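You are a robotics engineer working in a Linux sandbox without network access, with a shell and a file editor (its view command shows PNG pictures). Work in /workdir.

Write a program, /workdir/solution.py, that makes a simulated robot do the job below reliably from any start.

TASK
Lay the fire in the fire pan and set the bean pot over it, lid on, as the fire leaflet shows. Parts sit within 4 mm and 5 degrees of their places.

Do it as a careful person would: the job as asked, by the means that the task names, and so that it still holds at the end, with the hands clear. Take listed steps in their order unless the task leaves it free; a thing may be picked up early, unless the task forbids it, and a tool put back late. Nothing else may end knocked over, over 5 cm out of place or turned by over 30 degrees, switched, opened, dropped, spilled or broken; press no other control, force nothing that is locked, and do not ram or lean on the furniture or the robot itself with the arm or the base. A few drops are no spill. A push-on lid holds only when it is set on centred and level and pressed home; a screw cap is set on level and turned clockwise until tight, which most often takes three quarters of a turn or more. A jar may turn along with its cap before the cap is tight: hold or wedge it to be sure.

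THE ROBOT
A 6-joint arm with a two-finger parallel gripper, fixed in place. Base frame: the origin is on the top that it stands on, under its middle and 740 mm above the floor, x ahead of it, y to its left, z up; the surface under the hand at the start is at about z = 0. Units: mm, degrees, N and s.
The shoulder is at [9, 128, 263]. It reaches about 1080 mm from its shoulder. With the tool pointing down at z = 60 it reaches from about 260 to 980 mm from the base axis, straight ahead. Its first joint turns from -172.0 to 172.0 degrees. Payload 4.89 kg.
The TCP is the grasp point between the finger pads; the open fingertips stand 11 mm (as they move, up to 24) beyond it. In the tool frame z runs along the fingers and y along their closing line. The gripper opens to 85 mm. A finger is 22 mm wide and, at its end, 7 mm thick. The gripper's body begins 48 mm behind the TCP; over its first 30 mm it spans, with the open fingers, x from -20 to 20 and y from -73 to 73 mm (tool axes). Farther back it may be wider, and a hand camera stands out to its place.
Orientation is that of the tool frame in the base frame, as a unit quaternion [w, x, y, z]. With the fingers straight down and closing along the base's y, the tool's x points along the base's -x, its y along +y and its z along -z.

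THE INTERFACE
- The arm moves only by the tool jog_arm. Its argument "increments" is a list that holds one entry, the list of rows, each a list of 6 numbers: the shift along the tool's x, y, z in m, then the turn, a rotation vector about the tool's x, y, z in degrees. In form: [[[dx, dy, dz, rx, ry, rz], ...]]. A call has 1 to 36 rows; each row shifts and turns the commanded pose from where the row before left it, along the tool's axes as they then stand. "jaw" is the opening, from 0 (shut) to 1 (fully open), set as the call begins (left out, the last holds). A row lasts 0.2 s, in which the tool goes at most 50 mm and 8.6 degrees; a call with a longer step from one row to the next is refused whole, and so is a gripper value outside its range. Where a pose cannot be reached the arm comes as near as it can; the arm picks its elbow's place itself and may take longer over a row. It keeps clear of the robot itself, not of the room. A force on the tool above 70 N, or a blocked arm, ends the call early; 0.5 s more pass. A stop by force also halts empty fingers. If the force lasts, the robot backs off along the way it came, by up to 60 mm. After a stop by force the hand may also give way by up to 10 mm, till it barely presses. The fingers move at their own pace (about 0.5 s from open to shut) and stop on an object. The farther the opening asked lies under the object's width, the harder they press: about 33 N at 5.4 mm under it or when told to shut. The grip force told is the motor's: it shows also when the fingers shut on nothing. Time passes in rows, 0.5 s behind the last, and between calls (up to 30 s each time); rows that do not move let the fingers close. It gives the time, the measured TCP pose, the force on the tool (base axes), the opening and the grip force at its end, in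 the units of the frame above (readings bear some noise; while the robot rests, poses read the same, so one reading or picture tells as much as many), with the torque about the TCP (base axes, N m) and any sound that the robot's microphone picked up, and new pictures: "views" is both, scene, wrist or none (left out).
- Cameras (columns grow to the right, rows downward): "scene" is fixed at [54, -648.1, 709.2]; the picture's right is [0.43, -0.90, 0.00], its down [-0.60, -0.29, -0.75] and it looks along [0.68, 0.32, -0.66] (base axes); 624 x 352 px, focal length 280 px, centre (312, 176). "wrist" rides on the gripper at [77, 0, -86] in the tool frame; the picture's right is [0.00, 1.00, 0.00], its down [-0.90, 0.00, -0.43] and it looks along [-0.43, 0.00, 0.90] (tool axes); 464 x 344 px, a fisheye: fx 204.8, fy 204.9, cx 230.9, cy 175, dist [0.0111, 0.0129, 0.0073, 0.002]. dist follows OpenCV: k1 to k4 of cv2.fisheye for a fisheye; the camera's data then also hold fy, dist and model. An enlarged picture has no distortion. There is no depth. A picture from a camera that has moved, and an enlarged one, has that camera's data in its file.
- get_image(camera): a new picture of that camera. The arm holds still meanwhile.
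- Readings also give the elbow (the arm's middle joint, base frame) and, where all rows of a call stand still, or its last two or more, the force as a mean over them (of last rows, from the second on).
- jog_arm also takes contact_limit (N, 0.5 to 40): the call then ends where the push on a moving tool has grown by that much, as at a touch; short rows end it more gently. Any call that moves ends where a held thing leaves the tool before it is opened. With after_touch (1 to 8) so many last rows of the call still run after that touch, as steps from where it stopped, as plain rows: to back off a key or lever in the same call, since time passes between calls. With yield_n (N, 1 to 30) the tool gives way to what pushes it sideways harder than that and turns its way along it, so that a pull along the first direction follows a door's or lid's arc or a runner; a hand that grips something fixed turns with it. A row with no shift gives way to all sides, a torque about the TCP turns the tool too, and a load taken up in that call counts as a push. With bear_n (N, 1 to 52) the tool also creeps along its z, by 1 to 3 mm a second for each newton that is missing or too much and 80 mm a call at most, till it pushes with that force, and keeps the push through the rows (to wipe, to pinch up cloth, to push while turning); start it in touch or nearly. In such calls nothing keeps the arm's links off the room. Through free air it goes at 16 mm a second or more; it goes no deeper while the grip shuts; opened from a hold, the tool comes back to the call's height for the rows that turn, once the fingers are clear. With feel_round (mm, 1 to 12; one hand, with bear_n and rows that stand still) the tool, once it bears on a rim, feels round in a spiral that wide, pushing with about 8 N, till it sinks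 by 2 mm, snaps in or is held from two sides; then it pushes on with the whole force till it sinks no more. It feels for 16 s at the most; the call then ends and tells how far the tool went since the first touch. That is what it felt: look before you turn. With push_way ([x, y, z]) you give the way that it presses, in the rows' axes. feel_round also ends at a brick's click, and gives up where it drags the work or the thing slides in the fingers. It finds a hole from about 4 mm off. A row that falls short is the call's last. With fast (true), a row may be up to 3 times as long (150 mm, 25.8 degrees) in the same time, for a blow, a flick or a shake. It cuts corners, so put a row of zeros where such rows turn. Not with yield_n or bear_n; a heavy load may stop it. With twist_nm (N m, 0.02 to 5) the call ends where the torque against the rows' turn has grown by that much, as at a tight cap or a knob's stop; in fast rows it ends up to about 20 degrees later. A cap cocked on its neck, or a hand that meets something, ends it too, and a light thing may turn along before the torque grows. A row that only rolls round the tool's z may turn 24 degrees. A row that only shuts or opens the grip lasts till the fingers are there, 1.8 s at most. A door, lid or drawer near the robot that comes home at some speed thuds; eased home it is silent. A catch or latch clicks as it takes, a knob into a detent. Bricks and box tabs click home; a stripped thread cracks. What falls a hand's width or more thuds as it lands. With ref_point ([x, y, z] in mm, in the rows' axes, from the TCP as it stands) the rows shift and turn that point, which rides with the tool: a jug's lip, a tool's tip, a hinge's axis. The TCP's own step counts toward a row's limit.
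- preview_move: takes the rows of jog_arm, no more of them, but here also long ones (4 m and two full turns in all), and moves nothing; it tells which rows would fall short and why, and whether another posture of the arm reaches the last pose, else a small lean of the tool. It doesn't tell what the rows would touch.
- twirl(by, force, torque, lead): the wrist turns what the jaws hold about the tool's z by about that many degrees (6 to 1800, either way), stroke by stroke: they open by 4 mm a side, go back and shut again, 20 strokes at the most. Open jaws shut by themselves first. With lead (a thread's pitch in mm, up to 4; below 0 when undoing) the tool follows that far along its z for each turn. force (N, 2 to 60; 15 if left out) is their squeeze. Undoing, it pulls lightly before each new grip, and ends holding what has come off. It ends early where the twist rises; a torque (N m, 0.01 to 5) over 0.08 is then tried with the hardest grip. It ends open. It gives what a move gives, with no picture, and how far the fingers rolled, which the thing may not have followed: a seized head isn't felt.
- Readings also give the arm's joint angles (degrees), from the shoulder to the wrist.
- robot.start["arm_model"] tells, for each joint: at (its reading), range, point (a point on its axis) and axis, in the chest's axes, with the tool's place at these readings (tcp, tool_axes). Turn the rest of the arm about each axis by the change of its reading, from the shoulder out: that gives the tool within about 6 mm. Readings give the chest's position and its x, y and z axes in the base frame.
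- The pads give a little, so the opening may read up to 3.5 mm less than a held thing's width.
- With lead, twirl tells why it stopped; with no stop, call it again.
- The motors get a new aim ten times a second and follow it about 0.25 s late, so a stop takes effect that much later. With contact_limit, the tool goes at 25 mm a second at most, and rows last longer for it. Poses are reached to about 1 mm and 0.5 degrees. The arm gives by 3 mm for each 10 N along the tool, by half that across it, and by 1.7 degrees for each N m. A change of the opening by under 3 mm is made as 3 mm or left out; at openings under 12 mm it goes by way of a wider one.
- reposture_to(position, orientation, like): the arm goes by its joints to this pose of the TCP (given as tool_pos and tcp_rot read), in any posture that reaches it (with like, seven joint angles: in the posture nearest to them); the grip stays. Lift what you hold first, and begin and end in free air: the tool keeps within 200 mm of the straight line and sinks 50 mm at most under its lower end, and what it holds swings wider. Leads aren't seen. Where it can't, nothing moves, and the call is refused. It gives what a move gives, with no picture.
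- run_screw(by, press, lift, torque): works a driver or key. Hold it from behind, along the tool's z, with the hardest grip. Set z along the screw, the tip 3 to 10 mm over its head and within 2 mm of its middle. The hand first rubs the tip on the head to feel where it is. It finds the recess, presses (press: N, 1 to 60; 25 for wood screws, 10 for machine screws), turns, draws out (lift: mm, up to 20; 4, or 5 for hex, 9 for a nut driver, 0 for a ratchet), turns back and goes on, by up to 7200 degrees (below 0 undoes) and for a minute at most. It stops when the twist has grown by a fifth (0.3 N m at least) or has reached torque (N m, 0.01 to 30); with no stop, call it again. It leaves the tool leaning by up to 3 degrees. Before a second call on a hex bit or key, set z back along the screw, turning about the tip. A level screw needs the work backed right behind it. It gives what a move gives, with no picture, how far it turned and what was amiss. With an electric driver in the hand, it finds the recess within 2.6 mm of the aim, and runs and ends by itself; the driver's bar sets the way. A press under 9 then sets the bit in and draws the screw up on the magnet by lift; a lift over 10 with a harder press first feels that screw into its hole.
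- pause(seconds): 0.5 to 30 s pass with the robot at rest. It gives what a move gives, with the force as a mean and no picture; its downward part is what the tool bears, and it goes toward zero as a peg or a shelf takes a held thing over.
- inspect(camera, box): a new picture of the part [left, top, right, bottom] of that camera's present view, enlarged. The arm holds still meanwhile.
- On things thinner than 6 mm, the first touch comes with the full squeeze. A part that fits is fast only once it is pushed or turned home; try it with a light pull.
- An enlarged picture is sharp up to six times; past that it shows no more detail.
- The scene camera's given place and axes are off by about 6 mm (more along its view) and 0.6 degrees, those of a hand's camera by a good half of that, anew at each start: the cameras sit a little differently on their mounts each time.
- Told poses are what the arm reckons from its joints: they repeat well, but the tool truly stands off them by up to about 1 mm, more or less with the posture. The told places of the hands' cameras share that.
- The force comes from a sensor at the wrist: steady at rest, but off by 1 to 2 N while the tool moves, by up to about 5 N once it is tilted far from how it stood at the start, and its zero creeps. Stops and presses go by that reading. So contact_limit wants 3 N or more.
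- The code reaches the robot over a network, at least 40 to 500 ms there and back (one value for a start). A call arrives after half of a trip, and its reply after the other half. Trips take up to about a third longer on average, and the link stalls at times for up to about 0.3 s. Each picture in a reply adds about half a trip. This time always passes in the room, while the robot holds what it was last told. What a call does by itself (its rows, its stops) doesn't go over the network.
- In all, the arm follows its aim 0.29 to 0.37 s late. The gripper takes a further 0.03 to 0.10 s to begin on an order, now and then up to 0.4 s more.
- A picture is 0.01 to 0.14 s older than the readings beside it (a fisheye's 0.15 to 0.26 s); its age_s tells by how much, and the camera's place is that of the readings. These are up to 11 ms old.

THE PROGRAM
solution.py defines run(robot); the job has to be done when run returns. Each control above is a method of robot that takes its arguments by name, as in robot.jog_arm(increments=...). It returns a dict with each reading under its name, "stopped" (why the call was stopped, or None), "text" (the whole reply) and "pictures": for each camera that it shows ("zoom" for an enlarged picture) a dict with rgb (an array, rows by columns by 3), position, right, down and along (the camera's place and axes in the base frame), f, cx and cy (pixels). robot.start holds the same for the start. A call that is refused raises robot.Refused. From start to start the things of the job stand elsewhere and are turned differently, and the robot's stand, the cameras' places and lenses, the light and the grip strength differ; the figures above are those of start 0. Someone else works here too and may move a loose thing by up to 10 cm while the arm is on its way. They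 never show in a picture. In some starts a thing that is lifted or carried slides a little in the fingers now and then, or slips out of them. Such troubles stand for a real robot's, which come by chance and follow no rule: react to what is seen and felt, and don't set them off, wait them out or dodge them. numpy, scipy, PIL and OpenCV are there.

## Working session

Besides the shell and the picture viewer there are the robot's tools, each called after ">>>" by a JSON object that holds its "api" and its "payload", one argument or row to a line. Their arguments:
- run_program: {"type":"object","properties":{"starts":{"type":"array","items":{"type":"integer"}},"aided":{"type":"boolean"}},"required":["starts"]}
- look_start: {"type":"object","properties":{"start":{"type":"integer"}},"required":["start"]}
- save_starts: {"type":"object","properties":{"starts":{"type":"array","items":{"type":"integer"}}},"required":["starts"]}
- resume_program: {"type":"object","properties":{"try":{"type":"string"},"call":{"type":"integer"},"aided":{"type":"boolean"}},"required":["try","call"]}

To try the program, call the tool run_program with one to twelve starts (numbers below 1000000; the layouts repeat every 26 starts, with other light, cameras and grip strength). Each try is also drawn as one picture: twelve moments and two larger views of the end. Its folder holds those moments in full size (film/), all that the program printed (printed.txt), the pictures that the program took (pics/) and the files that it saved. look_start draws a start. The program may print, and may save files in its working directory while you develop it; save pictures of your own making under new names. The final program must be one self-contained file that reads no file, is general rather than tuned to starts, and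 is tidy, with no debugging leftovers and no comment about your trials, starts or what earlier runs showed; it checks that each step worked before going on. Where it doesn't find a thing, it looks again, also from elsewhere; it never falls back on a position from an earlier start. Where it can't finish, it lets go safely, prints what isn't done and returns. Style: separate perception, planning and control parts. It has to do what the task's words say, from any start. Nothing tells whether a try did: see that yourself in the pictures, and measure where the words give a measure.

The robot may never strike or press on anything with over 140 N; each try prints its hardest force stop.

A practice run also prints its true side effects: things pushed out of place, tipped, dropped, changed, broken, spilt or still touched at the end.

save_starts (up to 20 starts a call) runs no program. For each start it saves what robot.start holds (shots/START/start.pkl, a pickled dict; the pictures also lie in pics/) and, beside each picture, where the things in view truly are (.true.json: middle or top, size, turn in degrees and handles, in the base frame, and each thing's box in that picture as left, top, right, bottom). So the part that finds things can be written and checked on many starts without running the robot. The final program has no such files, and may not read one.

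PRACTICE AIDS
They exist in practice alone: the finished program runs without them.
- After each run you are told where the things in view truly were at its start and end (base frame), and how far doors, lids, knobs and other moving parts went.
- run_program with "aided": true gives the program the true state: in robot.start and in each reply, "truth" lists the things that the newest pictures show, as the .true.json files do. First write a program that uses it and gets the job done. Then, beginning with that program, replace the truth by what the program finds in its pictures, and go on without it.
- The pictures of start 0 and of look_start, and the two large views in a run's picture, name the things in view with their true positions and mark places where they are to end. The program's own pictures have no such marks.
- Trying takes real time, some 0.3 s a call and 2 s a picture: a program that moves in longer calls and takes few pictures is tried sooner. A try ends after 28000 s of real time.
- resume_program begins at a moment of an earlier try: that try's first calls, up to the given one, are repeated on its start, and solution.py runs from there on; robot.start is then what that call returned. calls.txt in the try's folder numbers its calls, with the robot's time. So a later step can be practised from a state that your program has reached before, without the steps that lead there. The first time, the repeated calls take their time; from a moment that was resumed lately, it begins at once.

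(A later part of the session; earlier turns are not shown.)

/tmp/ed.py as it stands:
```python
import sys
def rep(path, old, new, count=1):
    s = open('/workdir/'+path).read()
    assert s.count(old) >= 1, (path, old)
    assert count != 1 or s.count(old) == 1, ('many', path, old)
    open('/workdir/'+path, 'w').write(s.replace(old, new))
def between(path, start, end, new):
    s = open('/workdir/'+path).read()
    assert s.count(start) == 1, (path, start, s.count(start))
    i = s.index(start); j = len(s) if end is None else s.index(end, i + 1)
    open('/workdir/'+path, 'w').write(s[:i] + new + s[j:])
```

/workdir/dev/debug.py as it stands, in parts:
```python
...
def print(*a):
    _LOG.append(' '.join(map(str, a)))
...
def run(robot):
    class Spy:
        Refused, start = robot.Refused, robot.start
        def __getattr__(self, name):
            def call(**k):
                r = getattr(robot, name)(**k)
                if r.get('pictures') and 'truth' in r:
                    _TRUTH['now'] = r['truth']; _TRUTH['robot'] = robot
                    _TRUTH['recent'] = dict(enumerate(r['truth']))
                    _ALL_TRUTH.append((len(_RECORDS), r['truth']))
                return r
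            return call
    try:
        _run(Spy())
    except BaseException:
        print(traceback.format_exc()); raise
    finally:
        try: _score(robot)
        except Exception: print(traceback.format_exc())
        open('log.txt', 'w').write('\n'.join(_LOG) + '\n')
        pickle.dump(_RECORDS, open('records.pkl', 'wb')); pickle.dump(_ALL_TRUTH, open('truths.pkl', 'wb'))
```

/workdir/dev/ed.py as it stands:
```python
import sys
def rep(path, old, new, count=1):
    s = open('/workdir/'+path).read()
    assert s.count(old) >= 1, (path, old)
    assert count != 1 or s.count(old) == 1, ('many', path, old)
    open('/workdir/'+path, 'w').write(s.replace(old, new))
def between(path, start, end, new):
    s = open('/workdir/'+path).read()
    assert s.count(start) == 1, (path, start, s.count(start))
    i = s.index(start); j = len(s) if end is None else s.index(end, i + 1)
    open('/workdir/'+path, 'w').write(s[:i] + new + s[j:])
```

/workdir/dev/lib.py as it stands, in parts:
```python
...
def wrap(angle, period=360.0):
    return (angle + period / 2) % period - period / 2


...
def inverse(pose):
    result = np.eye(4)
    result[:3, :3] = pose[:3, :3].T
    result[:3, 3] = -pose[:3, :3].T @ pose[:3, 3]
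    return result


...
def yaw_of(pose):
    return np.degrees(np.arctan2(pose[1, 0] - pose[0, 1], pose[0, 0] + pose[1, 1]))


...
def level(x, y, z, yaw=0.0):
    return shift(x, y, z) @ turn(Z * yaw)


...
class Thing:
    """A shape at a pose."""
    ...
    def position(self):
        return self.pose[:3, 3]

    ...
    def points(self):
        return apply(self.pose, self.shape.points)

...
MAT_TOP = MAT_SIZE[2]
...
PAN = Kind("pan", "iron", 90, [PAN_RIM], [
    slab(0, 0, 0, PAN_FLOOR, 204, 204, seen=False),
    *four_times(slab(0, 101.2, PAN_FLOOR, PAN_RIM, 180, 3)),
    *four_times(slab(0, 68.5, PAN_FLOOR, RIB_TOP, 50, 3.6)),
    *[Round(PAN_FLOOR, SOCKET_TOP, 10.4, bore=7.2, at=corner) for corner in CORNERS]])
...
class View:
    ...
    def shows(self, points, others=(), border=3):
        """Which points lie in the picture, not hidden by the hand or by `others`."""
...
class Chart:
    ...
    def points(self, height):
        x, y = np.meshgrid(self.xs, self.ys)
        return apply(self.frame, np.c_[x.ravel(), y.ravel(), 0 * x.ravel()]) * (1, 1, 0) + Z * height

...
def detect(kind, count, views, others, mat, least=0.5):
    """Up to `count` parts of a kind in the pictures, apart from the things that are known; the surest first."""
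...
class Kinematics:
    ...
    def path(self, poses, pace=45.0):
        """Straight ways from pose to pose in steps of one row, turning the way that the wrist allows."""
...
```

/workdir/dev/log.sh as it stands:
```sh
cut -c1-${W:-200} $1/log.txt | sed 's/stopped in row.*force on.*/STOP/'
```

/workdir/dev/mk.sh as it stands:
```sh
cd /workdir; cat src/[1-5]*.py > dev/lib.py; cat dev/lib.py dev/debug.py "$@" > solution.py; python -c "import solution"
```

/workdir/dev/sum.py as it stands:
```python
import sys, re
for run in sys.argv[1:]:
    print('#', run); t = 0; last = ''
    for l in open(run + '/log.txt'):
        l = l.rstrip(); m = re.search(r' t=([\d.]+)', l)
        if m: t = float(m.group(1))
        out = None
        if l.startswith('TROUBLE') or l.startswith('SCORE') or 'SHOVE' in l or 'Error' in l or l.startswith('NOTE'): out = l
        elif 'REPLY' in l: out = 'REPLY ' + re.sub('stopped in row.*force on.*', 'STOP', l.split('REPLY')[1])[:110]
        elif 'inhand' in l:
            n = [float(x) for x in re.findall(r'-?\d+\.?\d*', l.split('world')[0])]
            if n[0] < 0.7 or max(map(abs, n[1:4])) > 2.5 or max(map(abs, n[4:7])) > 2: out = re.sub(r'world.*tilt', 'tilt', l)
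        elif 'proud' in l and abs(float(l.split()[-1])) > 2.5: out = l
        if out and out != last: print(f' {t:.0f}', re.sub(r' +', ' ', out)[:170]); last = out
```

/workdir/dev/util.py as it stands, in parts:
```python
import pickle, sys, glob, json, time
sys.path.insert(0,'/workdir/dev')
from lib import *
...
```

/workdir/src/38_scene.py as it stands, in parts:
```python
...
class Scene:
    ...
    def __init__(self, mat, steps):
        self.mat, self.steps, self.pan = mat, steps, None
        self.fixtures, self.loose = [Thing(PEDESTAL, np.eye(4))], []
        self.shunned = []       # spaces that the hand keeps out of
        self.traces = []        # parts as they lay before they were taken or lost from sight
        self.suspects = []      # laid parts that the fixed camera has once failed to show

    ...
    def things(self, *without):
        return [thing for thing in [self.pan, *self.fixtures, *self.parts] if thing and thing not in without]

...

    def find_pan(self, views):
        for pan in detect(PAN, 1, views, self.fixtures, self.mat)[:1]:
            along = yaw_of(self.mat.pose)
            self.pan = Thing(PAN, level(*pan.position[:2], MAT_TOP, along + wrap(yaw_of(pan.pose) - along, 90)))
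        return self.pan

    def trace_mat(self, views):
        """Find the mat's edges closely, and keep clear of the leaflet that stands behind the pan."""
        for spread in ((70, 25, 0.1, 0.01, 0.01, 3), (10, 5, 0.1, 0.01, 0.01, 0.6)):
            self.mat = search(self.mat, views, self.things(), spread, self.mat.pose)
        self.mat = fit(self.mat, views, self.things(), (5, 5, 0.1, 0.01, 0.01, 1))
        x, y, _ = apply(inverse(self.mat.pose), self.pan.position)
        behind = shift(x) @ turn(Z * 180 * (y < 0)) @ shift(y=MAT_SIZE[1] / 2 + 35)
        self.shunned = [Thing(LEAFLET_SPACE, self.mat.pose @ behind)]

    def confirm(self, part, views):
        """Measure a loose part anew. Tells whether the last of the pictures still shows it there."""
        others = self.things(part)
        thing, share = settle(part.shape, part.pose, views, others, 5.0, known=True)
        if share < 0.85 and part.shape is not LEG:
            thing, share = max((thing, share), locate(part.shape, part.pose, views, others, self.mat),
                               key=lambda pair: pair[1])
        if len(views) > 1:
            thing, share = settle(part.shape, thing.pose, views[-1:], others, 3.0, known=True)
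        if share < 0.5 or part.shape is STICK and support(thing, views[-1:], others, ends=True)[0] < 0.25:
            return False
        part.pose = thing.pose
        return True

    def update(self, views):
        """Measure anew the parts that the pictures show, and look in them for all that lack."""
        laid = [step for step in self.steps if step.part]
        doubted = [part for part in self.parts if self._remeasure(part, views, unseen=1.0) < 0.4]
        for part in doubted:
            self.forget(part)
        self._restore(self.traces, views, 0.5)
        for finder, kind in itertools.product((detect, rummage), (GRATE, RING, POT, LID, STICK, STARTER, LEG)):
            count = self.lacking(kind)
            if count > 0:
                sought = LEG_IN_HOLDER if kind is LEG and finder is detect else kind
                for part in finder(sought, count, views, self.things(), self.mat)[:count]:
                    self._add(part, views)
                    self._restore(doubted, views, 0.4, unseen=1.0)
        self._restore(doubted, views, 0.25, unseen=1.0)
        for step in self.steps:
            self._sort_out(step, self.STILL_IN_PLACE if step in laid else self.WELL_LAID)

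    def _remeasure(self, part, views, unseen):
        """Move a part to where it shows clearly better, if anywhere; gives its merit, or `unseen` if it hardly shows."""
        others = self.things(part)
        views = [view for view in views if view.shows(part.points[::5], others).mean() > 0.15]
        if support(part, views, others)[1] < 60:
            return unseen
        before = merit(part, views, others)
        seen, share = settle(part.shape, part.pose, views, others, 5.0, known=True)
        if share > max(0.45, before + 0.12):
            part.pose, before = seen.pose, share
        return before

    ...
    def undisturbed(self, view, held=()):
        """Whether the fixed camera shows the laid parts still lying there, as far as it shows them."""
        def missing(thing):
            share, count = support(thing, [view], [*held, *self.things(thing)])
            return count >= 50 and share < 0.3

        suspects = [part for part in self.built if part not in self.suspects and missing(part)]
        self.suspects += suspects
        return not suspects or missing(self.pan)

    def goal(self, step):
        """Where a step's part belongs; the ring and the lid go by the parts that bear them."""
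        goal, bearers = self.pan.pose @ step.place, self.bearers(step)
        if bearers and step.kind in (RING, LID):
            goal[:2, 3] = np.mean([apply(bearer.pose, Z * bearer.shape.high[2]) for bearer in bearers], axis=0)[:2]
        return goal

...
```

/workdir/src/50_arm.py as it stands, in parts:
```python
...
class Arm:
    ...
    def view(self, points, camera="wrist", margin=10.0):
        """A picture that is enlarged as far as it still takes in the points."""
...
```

>>> {"api": "run_program", "payload": {
  "starts": [0,3,15,16],
  "aided": true
}}

```text
start 0: the program crashed; ended at 59 s after 37 calls; force stops 0; side effects: none; picture: runs/025_start0/film.png
truly, at the start (base frame, mm): fire grate middle [800.0, 143.0, 18.0], turned 0.0 degrees; fire starter middle [364.0, -65.0, 27.0], turned 86.0 degrees; kindling stick middle [594.0, -77.0, 21.0], turned -48.0 degrees; kindling stick middle [483.0, -71.0, 21.0], turned 88.0 degrees; kindling stick middle [790.0, 10.0, 21.0], turned 0.0 degrees; kindling stick middle [733.0, -39.0, 21.0], turned 170.0 degrees; kindling stick middle [790.0, -88.0, 21.0], turned 0.0 degrees; kindling stick middle [1018.0, 49.0, 21.0], turned 12.0 degrees; kindling stick middle [947.0, -39.0, 21.0], turned 0.0 degrees; kindling stick middle [947.0, -88.0, 21.0], turned 0.0 degrees; steel leg middle [430.0, 33.0, 76.0], turned 0.0 degrees; steel leg middle [430.0, 88.0, 76.0], turned 0.0 degrees; steel leg middle [430.0, 143.0, 76.0], turned 0.0 degrees; steel leg middle [430.0, 198.0, 76.0], turned 0.0 degrees; pot ring middle [280.0, 123.0, 25.0], turned 0.0 degrees; blue bean pot middle [976.0, 202.0, 40.0], turned 120.0 degrees
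truly, at the end (base frame, mm): fire grate middle [800.0, 143.0, 18.0], turned 0.0 degrees; fire starter middle [364.0, -65.0, 27.0], turned 86.0 degrees; kindling stick middle [594.0, -77.0, 21.0], turned -48.0 degrees; kindling stick middle [483.0, -71.0, 21.0], turned 88.0 degrees; kindling stick middle [790.0, 10.0, 21.0], turned 0.0 degrees; kindling stick middle [733.0, -39.0, 21.0], turned 170.0 degrees; kindling stick middle [790.0, -88.0, 21.0], turned 0.0 degrees; kindling stick middle [1018.0, 49.0, 21.0], turned 12.0 degrees; kindling stick middle [947.0, -39.0, 21.0], turned 0.0 degrees; kindling stick middle [947.0, -88.0, 21.0], turned 0.0 degrees; steel leg middle [430.0, 33.0, 76.0], turned 0.0 degrees; steel leg middle [430.0, 88.0, 76.0], turned 0.0 degrees; steel leg middle [430.0, 143.0, 76.0], turned 0.0 degrees; steel leg middle [430.0, 198.0, 76.0], turned 0.0 degrees; pot ring middle [280.0, 123.0, 25.0], turned 0.0 degrees; blue bean pot middle [976.0, 202.0, 40.0], turned 120.0 degrees
Traceback (most recent call last):
  File "solution.py", line 2045, in run
    _run(Spy())
    ~~~~^^^^^^^
  File "solution.py", line 1890, in run
    builder.build()
    ~~~~~~~~~~~~~^^
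  File "solution.py", line 1864, in build
    self.advance(self.scene.next_step)
    ~~~~~~~~~~~~^^^^^^^^^^^^^^^^^^^^^^
  File "solution.py", line 1831, in advance
    self.take(part, grip)
    ~~~~~~~~~^^^^^^^^^^^^
  File "solution.py", line 1963, in outer
    f(*a, **k); return inner(*a, **k)
                       ~~~~~^^^^^^^^^
  File "solution.py", line 1699, in take
    if not arm.go(hover, target, pace=5.0, contact_limit=6.0) and gap(arm.pose, self.pick)[0] > 3:
           ~~~~~~^^^^^^^^^^^^^^^^^^^^^^^^^^^^^^^^^^^^^^^^^^^^
  File "solution.py", line 1519, in go
    return self.follow(self.kinematics.path([self.aim, *goals], pace), **options)
           ~~~~~~~~~~~^^^^^^^^^^^^^^^^^^^^^^^^^^^^^^^^^^^^^^^^^^^^^^^^^^^^^^^^^^^
  File "solution.py", line 2069, in _dropping_follow
    if b is None: return _plain_follow(arm, poses, **o)
                         ~~~~~~~~~~~~~^^^^^^^^^^^^^^^^^
  File "solution.py", line 1938, in _follow
    print(f"    {'touch' if 'contact_limit' in o else 'shut' if o.get('jaw') == 0 else 'jog'} {len(poses)} {r} t={arm.reply.get('time_s')} at {arm.pose[:3,3]} err {arm.pose[:3,3]-poses[-1][:3,3]} w={arm.opening} F={arm.force}" + (' REPLY ' + ' / '.join(tail)[:300] if tail else ''))
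                                                                                                                                                                                                                       ^^^^^^^^^
AttributeError: 'Arm' object has no attribute 'force'

start 3: the program crashed; ended at 58 s after 36 calls; force stops 0; side effects: none; picture: runs/025_start3/film.png
truly, at the start (base frame, mm): fire grate middle [800.0, 143.0, 18.0], turned 0.0 degrees; fire starter middle [367.0, -79.0, 27.0], turned 130.0 degrees; kindling stick middle [476.0, -37.0, 21.0], turned -180.0 degrees; kindling stick middle [513.0, -103.0, 21.0], turned -22.0 degrees; kindling stick middle [790.0, 10.0, 21.0], turned 0.0 degrees; kindling stick middle [790.0, -39.0, 21.0], turned 0.0 degrees; kindling stick middle [790.0, -88.0, 21.0], turned 0.0 degrees; kindling stick middle [947.0, 10.0, 21.0], turned 0.0 degrees; kindling stick middle [947.0, -39.0, 21.0], turned 0.0 degrees; kindling stick middle [947.0, -88.0, 21.0], turned 0.0 degrees; steel leg middle [430.0, 33.0, 76.0], turned 0.0 degrees; steel leg middle [430.0, 88.0, 76.0], turned 0.0 degrees; steel leg middle [430.0, 143.0, 76.0], turned 0.0 degrees; steel leg middle [430.0, 198.0, 76.0], turned 0.0 degrees; pot ring middle [280.0, 123.0, 25.0], turned 0.0 degrees; blue bean pot middle [950.0, 133.0, 40.0], turned 0.0 degrees
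truly, at the end (base frame, mm): fire grate middle [800.0, 143.0, 18.0], turned 0.0 degrees; fire starter middle [367.0, -79.0, 27.0], turned 130.0 degrees; kindling stick middle [476.0, -37.0, 21.0], turned -180.0 degrees; kindling stick middle [513.0, -103.0, 21.0], turned -22.0 degrees; kindling stick middle [790.0, 10.0, 21.0], turned 0.0 degrees; kindling stick middle [790.0, -39.0, 21.0], turned 0.0 degrees; kindling stick middle [790.0, -88.0, 21.0], turned 0.0 degrees; kindling stick middle [947.0, 10.0, 21.0], turned 0.0 degrees; steel leg middle [430.0, 33.0, 76.0], turned 0.0 degrees; steel leg middle [430.0, 88.0, 76.0], turned 0.0 degrees; steel leg middle [430.0, 143.0, 76.0], turned 0.0 degrees; steel leg middle [430.0, 198.0, 76.0], turned 0.0 degrees; pot ring middle [280.0, 123.0, 25.0], turned 0.0 degrees; blue bean pot middle [950.0, 133.0, 40.0], turned 0.0 degrees; blue pot lid middle [265.0, -54.0, 31.0], turned 0.0 degrees; fire pan middle [595.0, 113.0, 30.0], turned 0.0 degrees
Traceback (most recent call last):
  File "solution.py", line 2045, in run
    _run(Spy())
    ~~~~^^^^^^^
  File "solution.py", line 1890, in run
    builder.build()
    ~~~~~~~~~~~~~^^
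  File "solution.py", line 1864, in build
    self.advance(self.scene.next_step)
    ~~~~~~~~~~~~^^^^^^^^^^^^^^^^^^^^^^
  File "solution.py", line 1831, in advance
    self.take(part, grip)
    ~~~~~~~~~^^^^^^^^^^^^
  File "solution.py", line 1963, in outer
    f(*a, **k); return inner(*a, **k)
                       ~~~~~^^^^^^^^^
  File "solution.py", line 1699, in take
    if not arm.go(hover, target, pace=5.0, contact_limit=6.0) and gap(arm.pose, self.pick)[0] > 3:
           ~~~~~~^^^^^^^^^^^^^^^^^^^^^^^^^^^^^^^^^^^^^^^^^^^^
  File "solution.py", line 1519, in go
    return self.follow(self.kinematics.path([self.aim, *goals], pace), **options)
           ~~~~~~~~~~~^^^^^^^^^^^^^^^^^^^^^^^^^^^^^^^^^^^^^^^^^^^^^^^^^^^^^^^^^^^
  File "solution.py", line 2069, in _dropping_follow
    if b is None: return _plain_follow(arm, poses, **o)
                         ~~~~~~~~~~~~~^^^^^^^^^^^^^^^^^
  File "solution.py", line 1938, in _follow
    print(f"    {'touch' if 'contact_limit' in o else 'shut' if o.get('jaw') == 0 else 'jog'} {len(poses)} {r} t={arm.reply.get('time_s')} at {arm.pose[:3,3]} err {arm.pose[:3,3]-poses[-1][:3,3]} w={arm.opening} F={arm.force}" + (' REPLY ' + ' / '.join(tail)[:300] if tail else ''))
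                                                                                                                                                                                                                       ^^^^^^^^^
AttributeError: 'Arm' object has no attribute 'force'

start 15: the program crashed; ended at 88 s after 50 calls; force stops 0; side effects: none; picture: runs/025_start15/film.png
truly, at the start (base frame, mm): fire grate middle [750.0, 193.0, 18.0], turned 0.0 degrees; fire starter middle [422.0, 9.0, 27.0], turned -35.0 degrees; kindling stick middle [545.0, 11.0, 21.0], turned 0.0 degrees; kindling stick middle [545.0, -38.0, 21.0], turned 0.0 degrees; kindling stick middle [740.0, 60.0, 21.0], turned 0.0 degrees; kindling stick middle [740.0, 11.0, 21.0], turned 0.0 degrees; kindling stick middle [712.0, -52.0, 21.0], turned 32.0 degrees; kindling stick middle [897.0, 60.0, 21.0], turned 0.0 degrees; kindling stick middle [897.0, 11.0, 21.0], turned 0.0 degrees; kindling stick middle [894.0, -69.0, 19.0], turned -161.0 degrees; steel leg middle [380.0, 83.0, 76.0], turned 0.0 degrees; steel leg middle [380.0, 138.0, 76.0], turned 0.0 degrees; steel leg middle [380.0, 193.0, 76.0], turned 0.0 degrees; steel leg middle [380.0, 248.0, 76.0], turned 0.0 degrees; pot ring middle [230.0, 173.0, 25.0], turned 0.0 degrees; blue bean pot middle [900.0, 183.0, 40.0], turned 0.0 degrees
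truly, at the end (base frame, mm): fire grate middle [750.0, 193.0, 18.0], turned 0.0 degrees; fire starter middle [422.0, 9.0, 27.0], turned -35.0 degrees; kindling stick middle [545.0, 11.0, 21.0], turned 0.0 degrees; kindling stick middle [545.0, -38.0, 21.0], turned 0.0 degrees; kindling stick middle [740.0, 60.0, 21.0], turned 0.0 degrees; kindling stick middle [740.0, 11.0, 21.0], turned 0.0 degrees; kindling stick middle [712.0, -52.0, 21.0], turned 32.0 degrees; kindling stick middle [897.0, 60.0, 21.0], turned 0.0 degrees; kindling stick middle [897.0, 11.0, 21.0], turned 0.0 degrees; kindling stick middle [894.0, -69.0, 19.0], turned -161.0 degrees; steel leg middle [380.0, 83.0, 76.0], turned 0.0 degrees; pot ring middle [230.0, 173.0, 25.0], turned 0.0 degrees; blue bean pot middle [900.0, 183.0, 40.0], turned 0.0 degrees; blue pot lid middle [240.0, -18.0, 31.0], turned 131.0 degrees; fire pan middle [545.0, 163.0, 30.0], turned 0.0 degrees; green work board middle [545.0, 108.0, 17.0], turned 0.0 degrees
Traceback (most recent call last):
  File "solution.py", line 2045, in run
    _run(Spy())
    ~~~~^^^^^^^
  File "solution.py", line 1890, in run
    builder.build()
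    ~~~~~~~~~~~~~^^
  File "solution.py", line 1864, in build
    self.advance(self.scene.next_step)
    ~~~~~~~~~~~~^^^^^^^^^^^^^^^^^^^^^^
  File "solution.py", line 1831, in advance
    self.take(part, grip)
    ~~~~~~~~~^^^^^^^^^^^^
  File "solution.py", line 1963, in outer
    f(*a, **k); return inner(*a, **k)
                       ~~~~~^^^^^^^^^
  File "solution.py", line 1699, in take
    if not arm.go(hover, target, pace=5.0, contact_limit=6.0) and gap(arm.pose, self.pick)[0] > 3:
           ~~~~~~^^^^^^^^^^^^^^^^^^^^^^^^^^^^^^^^^^^^^^^^^^^^
  File "solution.py", line 1519, in go
    return self.follow(self.kinematics.path([self.aim, *goals], pace), **options)
           ~~~~~~~~~~~^^^^^^^^^^^^^^^^^^^^^^^^^^^^^^^^^^^^^^^^^^^^^^^^^^^^^^^^^^^
  File "solution.py", line 2069, in _dropping_follow
    if b is None: return _plain_follow(arm, poses, **o)
                         ~~~~~~~~~~~~~^^^^^^^^^^^^^^^^^
  File "solution.py", line 1938, in _follow
    print(f"    {'touch' if 'contact_limit' in o else 'shut' if o.get('jaw') == 0 else 'jog'} {len(poses)} {r} t={arm.reply.get('time_s')} at {arm.pose[:3,3]} err {arm.pose[:3,3]-poses[-1][:3,3]} w={arm.opening} F={arm.force}" + (' REPLY ' + ' / '.join(tail)[:300] if tail else ''))
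                                                                                                                                                                                                                       ^^^^^^^^^
AttributeError: 'Arm' object has no attribute 'force'

start 16: the program crashed; ended at 109 s after 57 calls; force stops 0; side effects: none; picture: runs/025_start16/film.png
truly, at the start (base frame, mm): fire grate middle [800.0, 143.0, 18.0], turned 0.0 degrees; fire starter middle [489.0, -90.0, 27.0], turned -30.0 degrees; kindling stick middle [595.0, -39.0, 21.0], turned 0.0 degrees; kindling stick middle [612.0, -87.0, 21.0], turned -17.0 degrees; kindling stick middle [790.0, 10.0, 21.0], turned 0.0 degrees; kindling stick middle [764.0, -41.0, 21.0], turned -7.0 degrees; kindling stick middle [790.0, -88.0, 21.0], turned 0.0 degrees; kindling stick middle [998.0, 35.0, 21.0], turned 174.0 degrees; kindling stick middle [947.0, -39.0, 21.0], turned 0.0 degrees; kindling stick middle [947.0, -88.0, 21.0], turned 0.0 degrees; steel leg middle [430.0, 33.0, 76.0], turned 0.0 degrees; steel leg middle [430.0, 88.0, 76.0], turned 0.0 degrees; steel leg middle [430.0, 143.0, 76.0], turned 0.0 degrees; steel leg middle [430.0, 198.0, 76.0], turned 0.0 degrees; pot ring middle [280.0, 123.0, 25.0], turned 0.0 degrees; blue bean pot middle [980.0, 153.0, 40.0], turned 160.0 degrees
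truly, at the end (base frame, mm): fire grate middle [855.0, 107.0, 18.0], turned -1.0 degrees; fire starter middle [489.0, -90.0, 27.0], turned -30.0 degrees; kindling stick middle [595.0, -39.0, 21.0], turned 0.0 degrees; kindling stick middle [612.0, -87.0, 21.0], turned -17.0 degrees; kindling stick middle [790.0, 10.0, 21.0], turned 0.0 degrees; kindling stick middle [764.0, -41.0, 21.0], turned -8.0 degrees; kindling stick middle [790.0, -88.0, 21.0], turned 0.0 degrees; kindling stick middle [998.0, 35.0, 21.0], turned 174.0 degrees; kindling stick middle [947.0, -39.0, 21.0], turned 0.0 degrees; kindling stick middle [947.0, -88.0, 21.0], turned 0.0 degrees; steel leg middle [430.0, 33.0, 76.0], turned 0.0 degrees; steel leg middle [430.0, 88.0, 76.0], turned 0.0 degrees; steel leg middle [430.0, 143.0, 76.0], turned 0.0 degrees; steel leg middle [430.0, 198.0, 76.0], turned 0.0 degrees; pot ring middle [280.0, 123.0, 25.0], turned 0.0 degrees; blue bean pot middle [980.0, 153.0, 40.0], turned 160.0 degrees
Traceback (most recent call last):
  File "solution.py", line 2045, in run
    _run(Spy())
    ~~~~^^^^^^^
  File "solution.py", line 1890, in run
    builder.build()
    ~~~~~~~~~~~~~^^
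  File "solution.py", line 1864, in build
    self.advance(self.scene.next_step)
    ~~~~~~~~~~~~^^^^^^^^^^^^^^^^^^^^^^
  File "solution.py", line 1831, in advance
    self.take(part, grip)
    ~~~~~~~~~^^^^^^^^^^^^
  File "solution.py", line 1963, in outer
    f(*a, **k); return inner(*a, **k)
                       ~~~~~^^^^^^^^^
  File "solution.py", line 1699, in take
    if not arm.go(hover, target, pace=5.0, contact_limit=6.0) and gap(arm.pose, self.pick)[0] > 3:
           ~~~~~~^^^^^^^^^^^^^^^^^^^^^^^^^^^^^^^^^^^^^^^^^^^^
  File "solution.py", line 1519, in go
    return self.follow(self.kinematics.path([self.aim, *goals], pace), **options)
           ~~~~~~~~~~~^^^^^^^^^^^^^^^^^^^^^^^^^^^^^^^^^^^^^^^^^^^^^^^^^^^^^^^^^^^
  File "solution.py", line 2069, in _dropping_follow
    if b is None: return _plain_follow(arm, poses, **o)
                         ~~~~~~~~~~~~~^^^^^^^^^^^^^^^^^
  File "solution.py", line 1938, in _follow
    print(f"    {'touch' if 'contact_limit' in o else 'shut' if o.get('jaw') == 0 else 'jog'} {len(poses)} {r} t={arm.reply.get('time_s')} at {arm.pose[:3,3]} err {arm.pose[:3,3]-poses[-1][:3,3]} w={arm.opening} F={arm.force}" + (' REPLY ' + ' / '.join(tail)[:300] if tail else ''))
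                                                                                                                                                                                                                       ^^^^^^^^^
AttributeError: 'Arm' object has no attribute 'force'
```

```bash
cd /workdir && cat > /tmp/e5.py <<'E'
import sys; sys.path.insert(0,'/workdir/dev')
from ed import *
D='dev/debug.py'
rep(D,"F={arm.force}","F={arm.reply['contact_force']}")
rep(D,"print(traceback.format_exc()); raise","print(traceback.format_exc()); print('NOTE CRASH')")
S='src/38_scene.py'
rep(S,'''        laid = [step for step in self.steps if step.part]
''','''        laid = [step for step in self.steps if step.part]
        if self._remeasure(copy.copy(self.pan), views, unseen=1.0, without=self.pan) < 0.25:
            self.find_pan(views)
''')
rep(S,'''    def _remeasure(self, part, views, unseen):''','''    def _remeasure(self, part, views, unseen, without=None):''')
rep(S,'''        others = self.things(part)
        views = [view for view in views if view.shows(part.points[::5]''','''        others = self.things(part, without)
        views = [view for view in views if view.shows(part.points[::5]''')
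between(S,'    def find_pan(self','    def trace_mat','''    def find_pan(self, views):
        """Find the pan, for the first time or after it has been moved with all that stands in it."""
        along = yaw_of(self.mat.pose)
        for seen in detect(PAN, 1, views, self.fixtures, self.mat)[:1]:
            pose = level(*seen.position[:2], MAT_TOP, along + wrap(yaw_of(seen.pose) - along, 90))
            for part in self.built:
                part.pose = pose @ inverse(self.pan.pose) @ part.pose
            self.pan = Thing(PAN, pose)
        return self.pan

''')
between(S,'''        suspects = [part for part in self.built''','    def goal(self','''        suspects = [thing for thing in [self.pan, *self.built] if thing not in self.suspects and missing(thing)]
        self.suspects += suspects
        return not suspects

''')
rep(S,"# laid parts that the fixed","# things that the fixed")
rep(S,"shows the laid parts still lying there","shows the pan and the laid parts still there")
E
python /tmp/e5.py; sh dev/mk.sh dev/inject.py
```

```text
(no output)
```

>>> {"api": "run_program", "payload": {
  "starts": [0,3,15,16],
  "aided": true
}}

```text
start 0: the program ran to its end; ended at 2458 s after 1294 calls; force stops 0; side effects: none; picture: runs/026_start0/film.png
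truly, at the start (base frame, mm): fire grate middle [800.0, 143.0, 18.0], turned 0.0 degrees; fire starter middle [364.0, -65.0, 27.0], turned 86.0 degrees; kindling stick middle [594.0, -77.0, 21.0], turned -48.0 degrees; kindling stick middle [483.0, -71.0, 21.0], turned 88.0 degrees; kindling stick middle [790.0, 10.0, 21.0], turned 0.0 degrees; kindling stick middle [733.0, -39.0, 21.0], turned 170.0 degrees; kindling stick middle [790.0, -88.0, 21.0], turned 0.0 degrees; kindling stick middle [1018.0, 49.0, 21.0], turned 12.0 degrees; kindling stick middle [947.0, -39.0, 21.0], turned 0.0 degrees; kindling stick middle [947.0, -88.0, 21.0], turned 0.0 degrees; steel leg middle [430.0, 33.0, 76.0], turned 0.0 degrees; steel leg middle [430.0, 88.0, 76.0], turned 0.0 degrees; steel leg middle [430.0, 143.0, 76.0], turned 0.0 degrees; steel leg middle [430.0, 198.0, 76.0], turned 0.0 degrees; pot ring middle [280.0, 123.0, 25.0], turned 0.0 degrees; blue bean pot middle [976.0, 202.0, 40.0], turned 120.0 degrees
truly, at the end (base frame, mm): fire grate middle [589.0, 113.0, 22.0], turned -1.0 degrees; fire starter middle [755.0, 15.0, 27.0], turned 90.0 degrees; kindling stick middle [875.0, -67.0, 21.0], turned 0.0 degrees; kindling stick middle [875.0, 115.0, 21.0], turned 89.0 degrees; kindling stick middle [815.0, 115.0, 21.0], turned -90.0 degrees; kindling stick middle [875.0, -7.0, 21.0], turned 180.0 degrees; kindling stick middle [715.0, -47.0, 21.0], turned 0.0 degrees; kindling stick middle [555.0, -44.0, 21.0], turned 0.0 degrees; kindling stick middle [756.0, 133.0, 21.0], turned -90.0 degrees; kindling stick middle [678.0, 115.0, 25.0], turned 89.0 degrees; steel leg middle [431.0, 31.0, 40.0], turned 62.0 degrees; steel leg middle [674.0, 196.0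, 80.0], turned 29.0 degrees; steel leg middle [508.0, 198.0, 80.0], turned 61.0 degrees; steel leg middle [385.0, 198.0, 38.0], turned -74.0 degrees; pot ring middle [280.0, 123.0, 25.0], turned 0.0 degrees; blue bean pot middle [976.0, 202.0, 40.0], turned 120.0 degrees

start 3: the program ran to its end; ended at 1220 s after 685 calls; force stops 0; side effects: none; picture: runs/026_start3/film.png
truly, at the start (base frame, mm): fire grate middle [800.0, 143.0, 18.0], turned 0.0 degrees; fire starter middle [367.0, -79.0, 27.0], turned 130.0 degrees; kindling stick middle [476.0, -37.0, 21.0], turned -180.0 degrees; kindling stick middle [513.0, -103.0, 21.0], turned -22.0 degrees; kindling stick middle [790.0, 10.0, 21.0], turned 0.0 degrees; kindling stick middle [790.0, -39.0, 21.0], turned 0.0 degrees; kindling stick middle [790.0, -88.0, 21.0], turned 0.0 degrees; kindling stick middle [947.0, 10.0, 21.0], turned 0.0 degrees; kindling stick middle [947.0, -39.0, 21.0], turned 0.0 degrees; kindling stick middle [947.0, -88.0, 21.0], turned 0.0 degrees; steel leg middle [430.0, 33.0, 76.0], turned 0.0 degrees; steel leg middle [430.0, 88.0, 76.0], turned 0.0 degrees; steel leg middle [430.0, 143.0, 76.0], turned 0.0 degrees; steel leg middle [430.0, 198.0, 76.0], turned 0.0 degrees; pot ring middle [280.0, 123.0, 25.0], turned 0.0 degrees; blue bean pot middle [950.0, 133.0, 40.0], turned 0.0 degrees
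truly, at the end (base frame, mm): fire grate middle [594.0, 113.0, 22.0], turned 0.0 degrees; fire starter middle [595.0, 113.0, 42.0], turned -180.0 degrees; kindling stick middle [595.0, 153.0, 36.0], turned 180.0 degrees; kindling stick middle [554.0, 114.0, 54.0], turned -92.0 degrees; kindling stick middle [595.0, 72.0, 36.0], turned 0.0 degrees; kindling stick middle [815.0, 118.0, 21.0], turned -90.0 degrees; kindling stick middle [435.0, -44.0, 21.0], turned 0.0 degrees; kindling stick middle [596.0, -43.0, 21.0], turned 0.0 degrees; kindling stick middle [755.0, 119.0, 21.0], turned 90.0 degrees; kindling stick middle [756.0, -43.0, 21.0], turned 0.0 degrees; steel leg middle [512.0, 196.0, 80.0], turned 30.0 degrees; steel leg middle [678.0, 197.0, 80.0], turned 14.0 degrees; steel leg middle [469.0, 231.0, 18.0], turned -11.0 degrees; steel leg middle [583.0, 31.0, 24.0], turned 82.0 degrees; pot ring middle [280.0, 123.0, 25.0], turned 0.0 degrees; blue bean pot middle [950.0, 133.0, 40.0], turned 0.0 degrees

start 15: the program ran to its end; ended at 311 s after 218 calls; force stops 0; side effects: none; picture: runs/026_start15/film.png
truly, at the start (base frame, mm): fire grate middle [750.0, 193.0, 18.0], turned 0.0 degrees; fire starter middle [422.0, 9.0, 27.0], turned -35.0 degrees; kindling stick middle [545.0, 11.0, 21.0], turned 0.0 degrees; kindling stick middle [545.0, -38.0, 21.0], turned 0.0 degrees; kindling stick middle [740.0, 60.0, 21.0], turned 0.0 degrees; kindling stick middle [740.0, 11.0, 21.0], turned 0.0 degrees; kindling stick middle [712.0, -52.0, 21.0], turned 32.0 degrees; kindling stick middle [897.0, 60.0, 21.0], turned 0.0 degrees; kindling stick middle [897.0, 11.0, 21.0], turned 0.0 degrees; kindling stick middle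 [894.0, -69.0, 19.0], turned -161.0 degrees; steel leg middle [380.0, 83.0, 76.0], turned 0.0 degrees; steel leg middle [380.0, 138.0, 76.0], turned 0.0 degrees; steel leg middle [380.0, 193.0, 76.0], turned 0.0 degrees; steel leg middle [380.0, 248.0, 76.0], turned 0.0 degrees; pot ring middle [230.0, 173.0, 25.0], turned 0.0 degrees; blue bean pot middle [900.0, 183.0, 40.0], turned 0.0 degrees
truly, at the end (base frame, mm): fire grate middle [716.0, 188.0, 18.0], turned 1.0 degrees; fire starter middle [422.0, 9.0, 27.0], turned -35.0 degrees; kindling stick middle [545.0, 11.0, 21.0], turned 0.0 degrees; kindling stick middle [545.0, -38.0, 21.0], turned 0.0 degrees; kindling stick middle [740.0, 60.0, 21.0], turned 0.0 degrees; kindling stick middle [740.0, 11.0, 21.0], turned 0.0 degrees; kindling stick middle [712.0, -52.0, 21.0], turned 32.0 degrees; kindling stick middle [897.0, 60.0, 21.0], turned 0.0 degrees; kindling stick middle [897.0, 11.0, 21.0], turned 0.0 degrees; kindling stick middle [894.0, -69.0, 19.0], turned -161.0 degrees; steel leg middle [380.0, 83.0, 76.0], turned 0.0 degrees; steel leg middle [380.0, 138.0, 76.0], turned 0.0 degrees; steel leg middle [380.0, 193.0, 76.0], turned 0.0 degrees; steel leg middle [380.0, 248.0, 76.0], turned 0.0 degrees; pot ring middle [230.0, 173.0, 25.0], turned 0.0 degrees; blue bean pot middle [900.0, 183.0, 40.0], turned 0.0 degrees

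start 16: the program ran to its end; ended at 1382 s after 785 calls; force stops 0; side effects: none; picture: runs/026_start16/film.png
truly, at the start (base frame, mm): fire grate middle [800.0, 143.0, 18.0], turned 0.0 degrees; fire starter middle [489.0, -90.0, 27.0], turned -30.0 degrees; kindling stick middle [595.0, -39.0, 21.0], turned 0.0 degrees; kindling stick middle [612.0, -87.0, 21.0], turned -17.0 degrees; kindling stick middle [790.0, 10.0, 21.0], turned 0.0 degrees; kindling stick middle [764.0, -41.0, 21.0], turned -7.0 degrees; kindling stick middle [790.0, -88.0, 21.0], turned 0.0 degrees; kindling stick middle [998.0, 35.0, 21.0], turned 174.0 degrees; kindling stick middle [947.0, -39.0, 21.0], turned 0.0 degrees; kindling stick middle [947.0, -88.0, 21.0], turned 0.0 degrees; steel leg middle [430.0, 33.0, 76.0], turned 0.0 degrees; steel leg middle [430.0, 88.0, 76.0], turned 0.0 degrees; steel leg middle [430.0, 143.0, 76.0], turned 0.0 degrees; steel leg middle [430.0, 198.0, 76.0], turned 0.0 degrees; pot ring middle [280.0, 123.0, 25.0], turned 0.0 degrees; blue bean pot middle [980.0, 153.0, 40.0], turned 160.0 degrees
truly, at the end (base frame, mm): fire grate middle [610.0, 157.0, 22.0], turned -3.0 degrees; fire starter middle [611.0, 157.0, 42.0], turned 79.0 degrees; kindling stick middle [612.0, 198.0, 36.0], turned -3.0 degrees; kindling stick middle [571.0, 158.0, 54.0], turned 87.0 degrees; kindling stick middle [608.0, 116.0, 36.0], turned -3.0 degrees; kindling stick middle [651.0, 154.0, 54.0], turned 87.0 degrees; kindling stick middle [608.0, 116.0, 72.0], turned -3.0 degrees; kindling stick middle [651.0, 154.0, 90.0], turned -93.0 degrees; kindling stick middle [613.0, 196.0, 72.0], turned -3.0 degrees; kindling stick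 middle [571.0, 158.0, 90.0], turned 87.0 degrees; steel leg middle [688.0, 69.0, 80.0], turned 12.0 degrees; steel leg middle [532.0, 244.0, 80.0], turned 12.0 degrees; steel leg middle [420.0, 174.0, 20.0], turned 101.0 degrees; steel leg middle [697.0, 235.0, 80.0], turned -15.0 degrees; pot ring middle [837.0, -4.0, 16.0], turned 0.0 degrees; blue bean pot middle [980.0, 153.0, 40.0], turned 160.0 degrees
```

```bash
cd /workdir && for s in 15 16; do python dev/sum.py runs/026_start$s | cut -c1-150 | head -42; done
```

```text
# runs/026_start15
 58 NOTE INJECT grate row 3/9 at [716. 190. 81.]
 63 TROUBLE the grate - it slipped out of the fingers t=62.8
 95 TROUBLE the grate - the fingers met something on their way to it t=95.2
 124 TROUBLE the grate - the fingers met something on their way to it t=123.8
 155 TROUBLE the grate - the fingers met something on their way to it t=155.0
 186 TROUBLE the grate - the fingers met something on their way to it t=185.8
 218 TROUBLE the grate - the fingers met something on their way to it t=217.7
 247 TROUBLE the grate - the fingers met something on their way to it t=247.2
 280 TROUBLE the grate - the fingers met something on their way to it t=280.1
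 307 TROUBLE the grate - the fingers met something on their way to it t=307.3
 310 SCORE gra ? sta ? sti ? sti ? sti ? sti ? sti ? sti ? sti ? sti ? leg ? leg ? leg ? leg ? rin ? pot ? lid ?
# runs/026_start16
 73 NOTE INJECT grate row 7/9 at [628. 118. 81.]
 80 TROUBLE the grate - it slipped out of the fingers t=80.2
 165 NOTE INJECT starter row 5/10 at [535. -3. 90.]
 172 TROUBLE the fire starter - it slipped out of the fingers t=171.7
 215 TROUBLE the fire starter - the parts in the pan have been moved t=215.4
 215 NOTE put back
 269 TROUBLE the fire starter - the parts in the pan have been moved t=268.8
 269 NOTE put back
 335 TROUBLE the fire starter - it does not lie true t=335.1
 372 NOTE INJECT starter row 1/1 at [610. 158. 67.]
 377 TROUBLE the fire starter - it slipped out of the fingers t=377.1
 559 NOTE INJECT stick row 7/15 at [724. 46. 84.]
 566 TROUBLE a stick of layer 2 - it slipped out of the fingers t=565.9
 756 NOTE INJECT stick row 4/17 at [917. -69. 136.]
 761 REPLY heard: thud
 762 TROUBLE a stick of layer 4 - it slipped out of the fingers t=762.4
 800 NOTE INJECT stick row 2/16 at [916. -69. 101.]
 807 TROUBLE a stick of layer 4 - it slipped out of the fingers t=806.9
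 825 TROUBLE a stick of layer 4 - there is no clear way for the hand t=825.3
 901 NOTE INJECT leg row 4/13 at [490. 164. 189.]
 906 REPLY heard: thud
 908 TROUBLE a leg - it slipped out of the fingers t=907.7
 1064 NOTE clear [('leg', 420, 173, 20)]
 1090 TROUBLE a leg - there is no room for the hand at its place t=1090.3
 1090 NOTE put back
 1096 NOTE clear [('leg', 420, 173, 20)]
 1141 TROUBLE a leg - there is no room for the hand at its place t=1141.1
 1141 NOTE put back
 1147 NOTE clear [('leg', 420, 173, 20)]
 1192 TROUBLE a leg - there is no room for the hand at its place t=1191.9
 1192 NOTE put back
 1198 NOTE clear [('leg', 420, 173, 20)]
 1261 TROUBLE a leg - no grip on it is free t=1260.6
 1261 NOTE clear [('leg', 420, 173, 20)]
 1281 TROUBLE a leg - no grip on it is free t=1281.2
 1281 NOTE clear [('leg', 420, 173, 20)]
 1305 TROUBLE a leg - no grip on it is free t=1304.8
 1305 NOTE clear [('leg', 420, 173, 20)]
 1328 TROUBLE a leg - no grip on it is free t=1327.6
 1328 NOTE clear [('leg', 420, 173, 20)]
 1351 TROUBLE a leg - no grip on it is free t=1350.8
```

```bash
cd /workdir && W=220 sh dev/log.sh runs/026_start15 | sed -n 8,22p; echo; W=250 sh dev/log.sh runs/026_start16 | awk '/t=1[6-9][0-9]\.|t=2[0-9][0-9]\./,/t=335/' | cut -c1-210 | head -42
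```

```text
NOTE INJECT grate row 3/9 at [716. 190.  81.]
TROUBLE the grate - it slipped out of the fingers t=62.8
  [] update 4 cpu=19 built 0 lacking 0: ring [231, 174, 25]; pot [901, 184, 40]; lid [241, -17, 30]; stick [741, 61, 21]; stick [741, 12, 21]; stick [546, 12, 21]; stick [546, -37, 21]; stick [898, 61, 21]; stick [713, -
== grate t=79.7 cpu=19: [747.62 190.29  12.  ] yaw 1.0 tilt 0.0 grip at [ 0.    0.   18.97] lean 0 open 78 joints [713.51  85.41  93.66]
  [3] confirm grate True [747.77 189.76  12.  ] yaw 1.0 tilt 0.0 sup [0.58] | est-true [31.77  1.76 -0.5 ] 0.0 T0
  [4] confirm grate True [747.66 189.77  12.  ] yaw 1.0 tilt 0.0 sup [0.58, 0.64] | est-true [31.66  1.77 -0.5 ] 0.0 T0
    touch 10 False t=94.3 at [748.6 189.8  36.3] err [0.94 0.37 5.05] w=78.4 F=[0.3, 0.2, 2.1]
TROUBLE the grate - the fingers met something on their way to it t=95.2
  [] update 4 cpu=21 built 0 lacking 0: ring [231, 174, 25]; pot [901, 184, 40]; lid [241, -17, 30]; stick [741, 61, 21]; stick [741, 12, 21]; stick [546, 12, 21]; stick [546, -37, 21]; stick [898, 61, 21]; stick [713, -
== grate t=112.3 cpu=22: [747.66 189.77  12.  ] yaw 1.0 tilt 0.0 grip at [-0.   -0.   18.97] lean 0 open 78 joints [713.41  85.43 -86.39]
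  [5] confirm grate True [747.03 190.05  12.  ] yaw 1.1 tilt 0.0 sup [0.55] | est-true [31.03  2.05 -0.5 ] 0.1 T0
  [6] confirm grate True [747.1  190.23  12.  ] yaw 1.0 tilt 0.0 sup [0.55, 0.64] | est-true [31.1   2.23 -0.5 ] -0.0 T0
    touch 10 False t=122.9 at [748.1 190.5  36. ] err [1.38 0.5  5.03] w=78.4 F=[0.7, 0.2, 1.9]
TROUBLE the grate - the fingers met something on their way to it t=123.8
  [] update 4 cpu=24 built 0 lacking 0: ring [231, 174, 25]; pot [901, 184, 40]; lid [241, -17, 30]; stick [741, 61, 21]; stick [741, 12, 21]; stick [546, 12, 21]; stick [546, -37, 21]; stick [898, 61, 21]; stick [713, -

    touch 10 True t=163.6 at [488.7 -90.4  39.8] err [-0.33  1.32  0.16] w=50.0 F=[0.2, -0.3, -0.1]
    shut 1 True t=165.0 at [488.7 -90.4  40. ] err [-0.33  1.32  0.36] w=30.0 F=[-0.2, -0.2, 0.4]
NOTE INJECT starter row 5/10 at [535.  -3.  90.]
TROUBLE the fire starter - it slipped out of the fingers t=171.7
  [14] update 4 cpu=34 built 1 lacking 0: ring [280, 122, 25]; pot [980, 152, 40]; lid [296, -103, 30]; stick [764, -42, 21]; stick [790, 9, 21]; stick [946, -40, 21]; stick [997, 35, 22]; stick [612, -88, 21];
== starter t=190.0 cpu=34: [518.92 -14.11  27.  ] yaw -0.7 tilt 0.0 grip at [ 0.    0.   12.64] lean 0 open 50 joints [459.24 131.05  71.97]
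  [15] confirm starter True [519.92 -13.85  27.  ] yaw -0.7 tilt 0.0 sup [0.96] | est-true [-0.08  0.15  0.  ] -3.7 T90
  [16] confirm starter True [519.41 -14.64  27.  ] yaw -0.9 tilt 0.0 sup [0.88, 0.88] | est-true [-0.59 -0.64  0.  ] -3.9 T90
    touch 10 True t=208.5 at [519.1 -14.2  39.2] err [-0.29  1.79 -0.48] w=50.4 F=[-0.4, 0.1, -0.2]
    shut 1 True t=210.6 at [519.1 -14.2  39.4] err [-0.29  1.79 -0.28] w=30.0 F=[0.0, -0.3, 0.2]
  [17] side False pan 0.22/486 gra 0.24/281
TROUBLE the fire starter - the parts in the pan have been moved t=215.4
NOTE put back
    touch 7 False t=220.8 at [519.5 -14.5  39.6] err [0.11 1.49 3.92] w=30.0 F=[-0.5, -0.6, 0.5]
  [21] update 4 cpu=38 built 1 lacking 0: ring [280, 122, 25]; pot [980, 152, 40]; lid [296, -103, 30]; stick [764, -42, 21]; stick [790, 9, 21]; stick [946, -40, 21]; stick [997, 35, 22]; stick [612, -88, 21];
== starter t=245.7 cpu=39: [519.47 -14.96  27.4 ] yaw -1.2 tilt 0.1 grip at [-0.   -0.   12.64] lean 0 open 50 joints [ 460.18  130.89 -107.53]
  [22] confirm starter True [518.05 -15.53  27.4 ] yaw -1.8 tilt 0.0 sup [0.94] | est-true [-0.95 -0.53  0.4 ] -2.8 T90
  [23] confirm starter True [518.38 -15.07  27.4 ] yaw -1.4 tilt 0.0 sup [0.95, 0.94] | est-true [-0.62 -0.07  0.4 ] -2.4 T90
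    touch 10 True t=261.7 at [518.6 -14.6  39.7] err [ 0.26  1.79 -0.58] w=50.4 F=[-0.4, -0.4, 0.5]
    shut 1 True t=263.8 at [518.5 -14.6  39.8] err [ 0.16  1.79 -0.48] w=30.0 F=[0.2, -0.1, 0.6]
  [24] side False pan 0.28/504 gra 0.24/285
TROUBLE the fire starter - the parts in the pan have been moved t=268.8
NOTE put back
    touch 7 False t=274.0 at [518.7 -14.9  42.1] err [0.36 1.49 5.82] w=30.0 F=[0.3, -0.3, 0.1]
  [28] update 4 cpu=43 built 1 lacking 0: ring [280, 122, 25]; pot [980, 152, 40]; lid [296, -103, 30]; stick [764, -42, 21]; stick [790, 9, 21]; stick [946, -40, 21]; stick [997, 35, 22]; stick [612, -88, 21];
== starter t=296.5 cpu=43: [518.71 -15.34  29.8 ] yaw -1.6 tilt 0.2 grip at [-0.    0.   12.64] lean 0 open 50 joints [458.7  131.11 -17.37]
  [29] confirm starter True [517.38 -16.78  29.8 ] yaw -1.8 tilt 0.0 sup [0.94] | est-true [-1.62 -1.78  2.8 ] -2.8 T90
  [30] confirm starter True [517.08 -15.61  29.8 ] yaw -1.5 tilt 0.0 sup [0.87, 0.94] | est-true [-1.92 -0.61  2.8 ] -2.5 T90
    touch 10 True t=313.7 at [517.9 -15.3  42.6] err [0.85 1.41 0.16] w=50.4 F=[0.1, -0.1, -0.2]
    shut 1 True t=315.2 at [517.9 -15.3  42.6] err [0.85 1.41 0.16] w=30.0 F=[0.0, -0.4, -0.1]
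  [31] side True pan 0.59/512 gra 0.83/296
  inhand starter share 0.89 shift [0.33 0.08 0.49] rot [ 0.02 -0.13  0.03] world [609.39 157.94  66.52] yaw -3.4 tilt 0.2 | est-true [-1.61 -0.06  2.52] -42.4 T90
  [32] drift [0. 0.]
    touch 2 True t=325.3 at [610.3 155.8  63.9] err [ 0.59  1.39 -0.39] w=30.0 F=[0.4, 0.0, -0.1]
  inhand starter share 0.91 shift [-0.64 -0.08  0.26] rot [-0.01 -0.03 -0.02] world [609.61 155.82  50.45] yaw -3.3 tilt 0.2 | est-true [-1.39 -0.18  1.45] -43.3 T90
  [33] drift [0. 0.]
    touch 1 True t=328.7 at [610.4 156.6  59.6] err [1.01 1.58 0.05] w=30.0 F=[0.6, -0.2, -0.5]
    touch 7 False t=330.4 at [610.8 156.5  57.7] err [1.84 1.67 8.15] w=30.0 F=[0.5, -0.5, 0.4]
  proud 2.1
  [34] LAID starter False share 0.95 off [2.46 0.54] yaw -0.0 | est-true [0.38 0.37 0.  ] 3.9 T90
TROUBLE the fire starter - it does not lie true t=335.1
```

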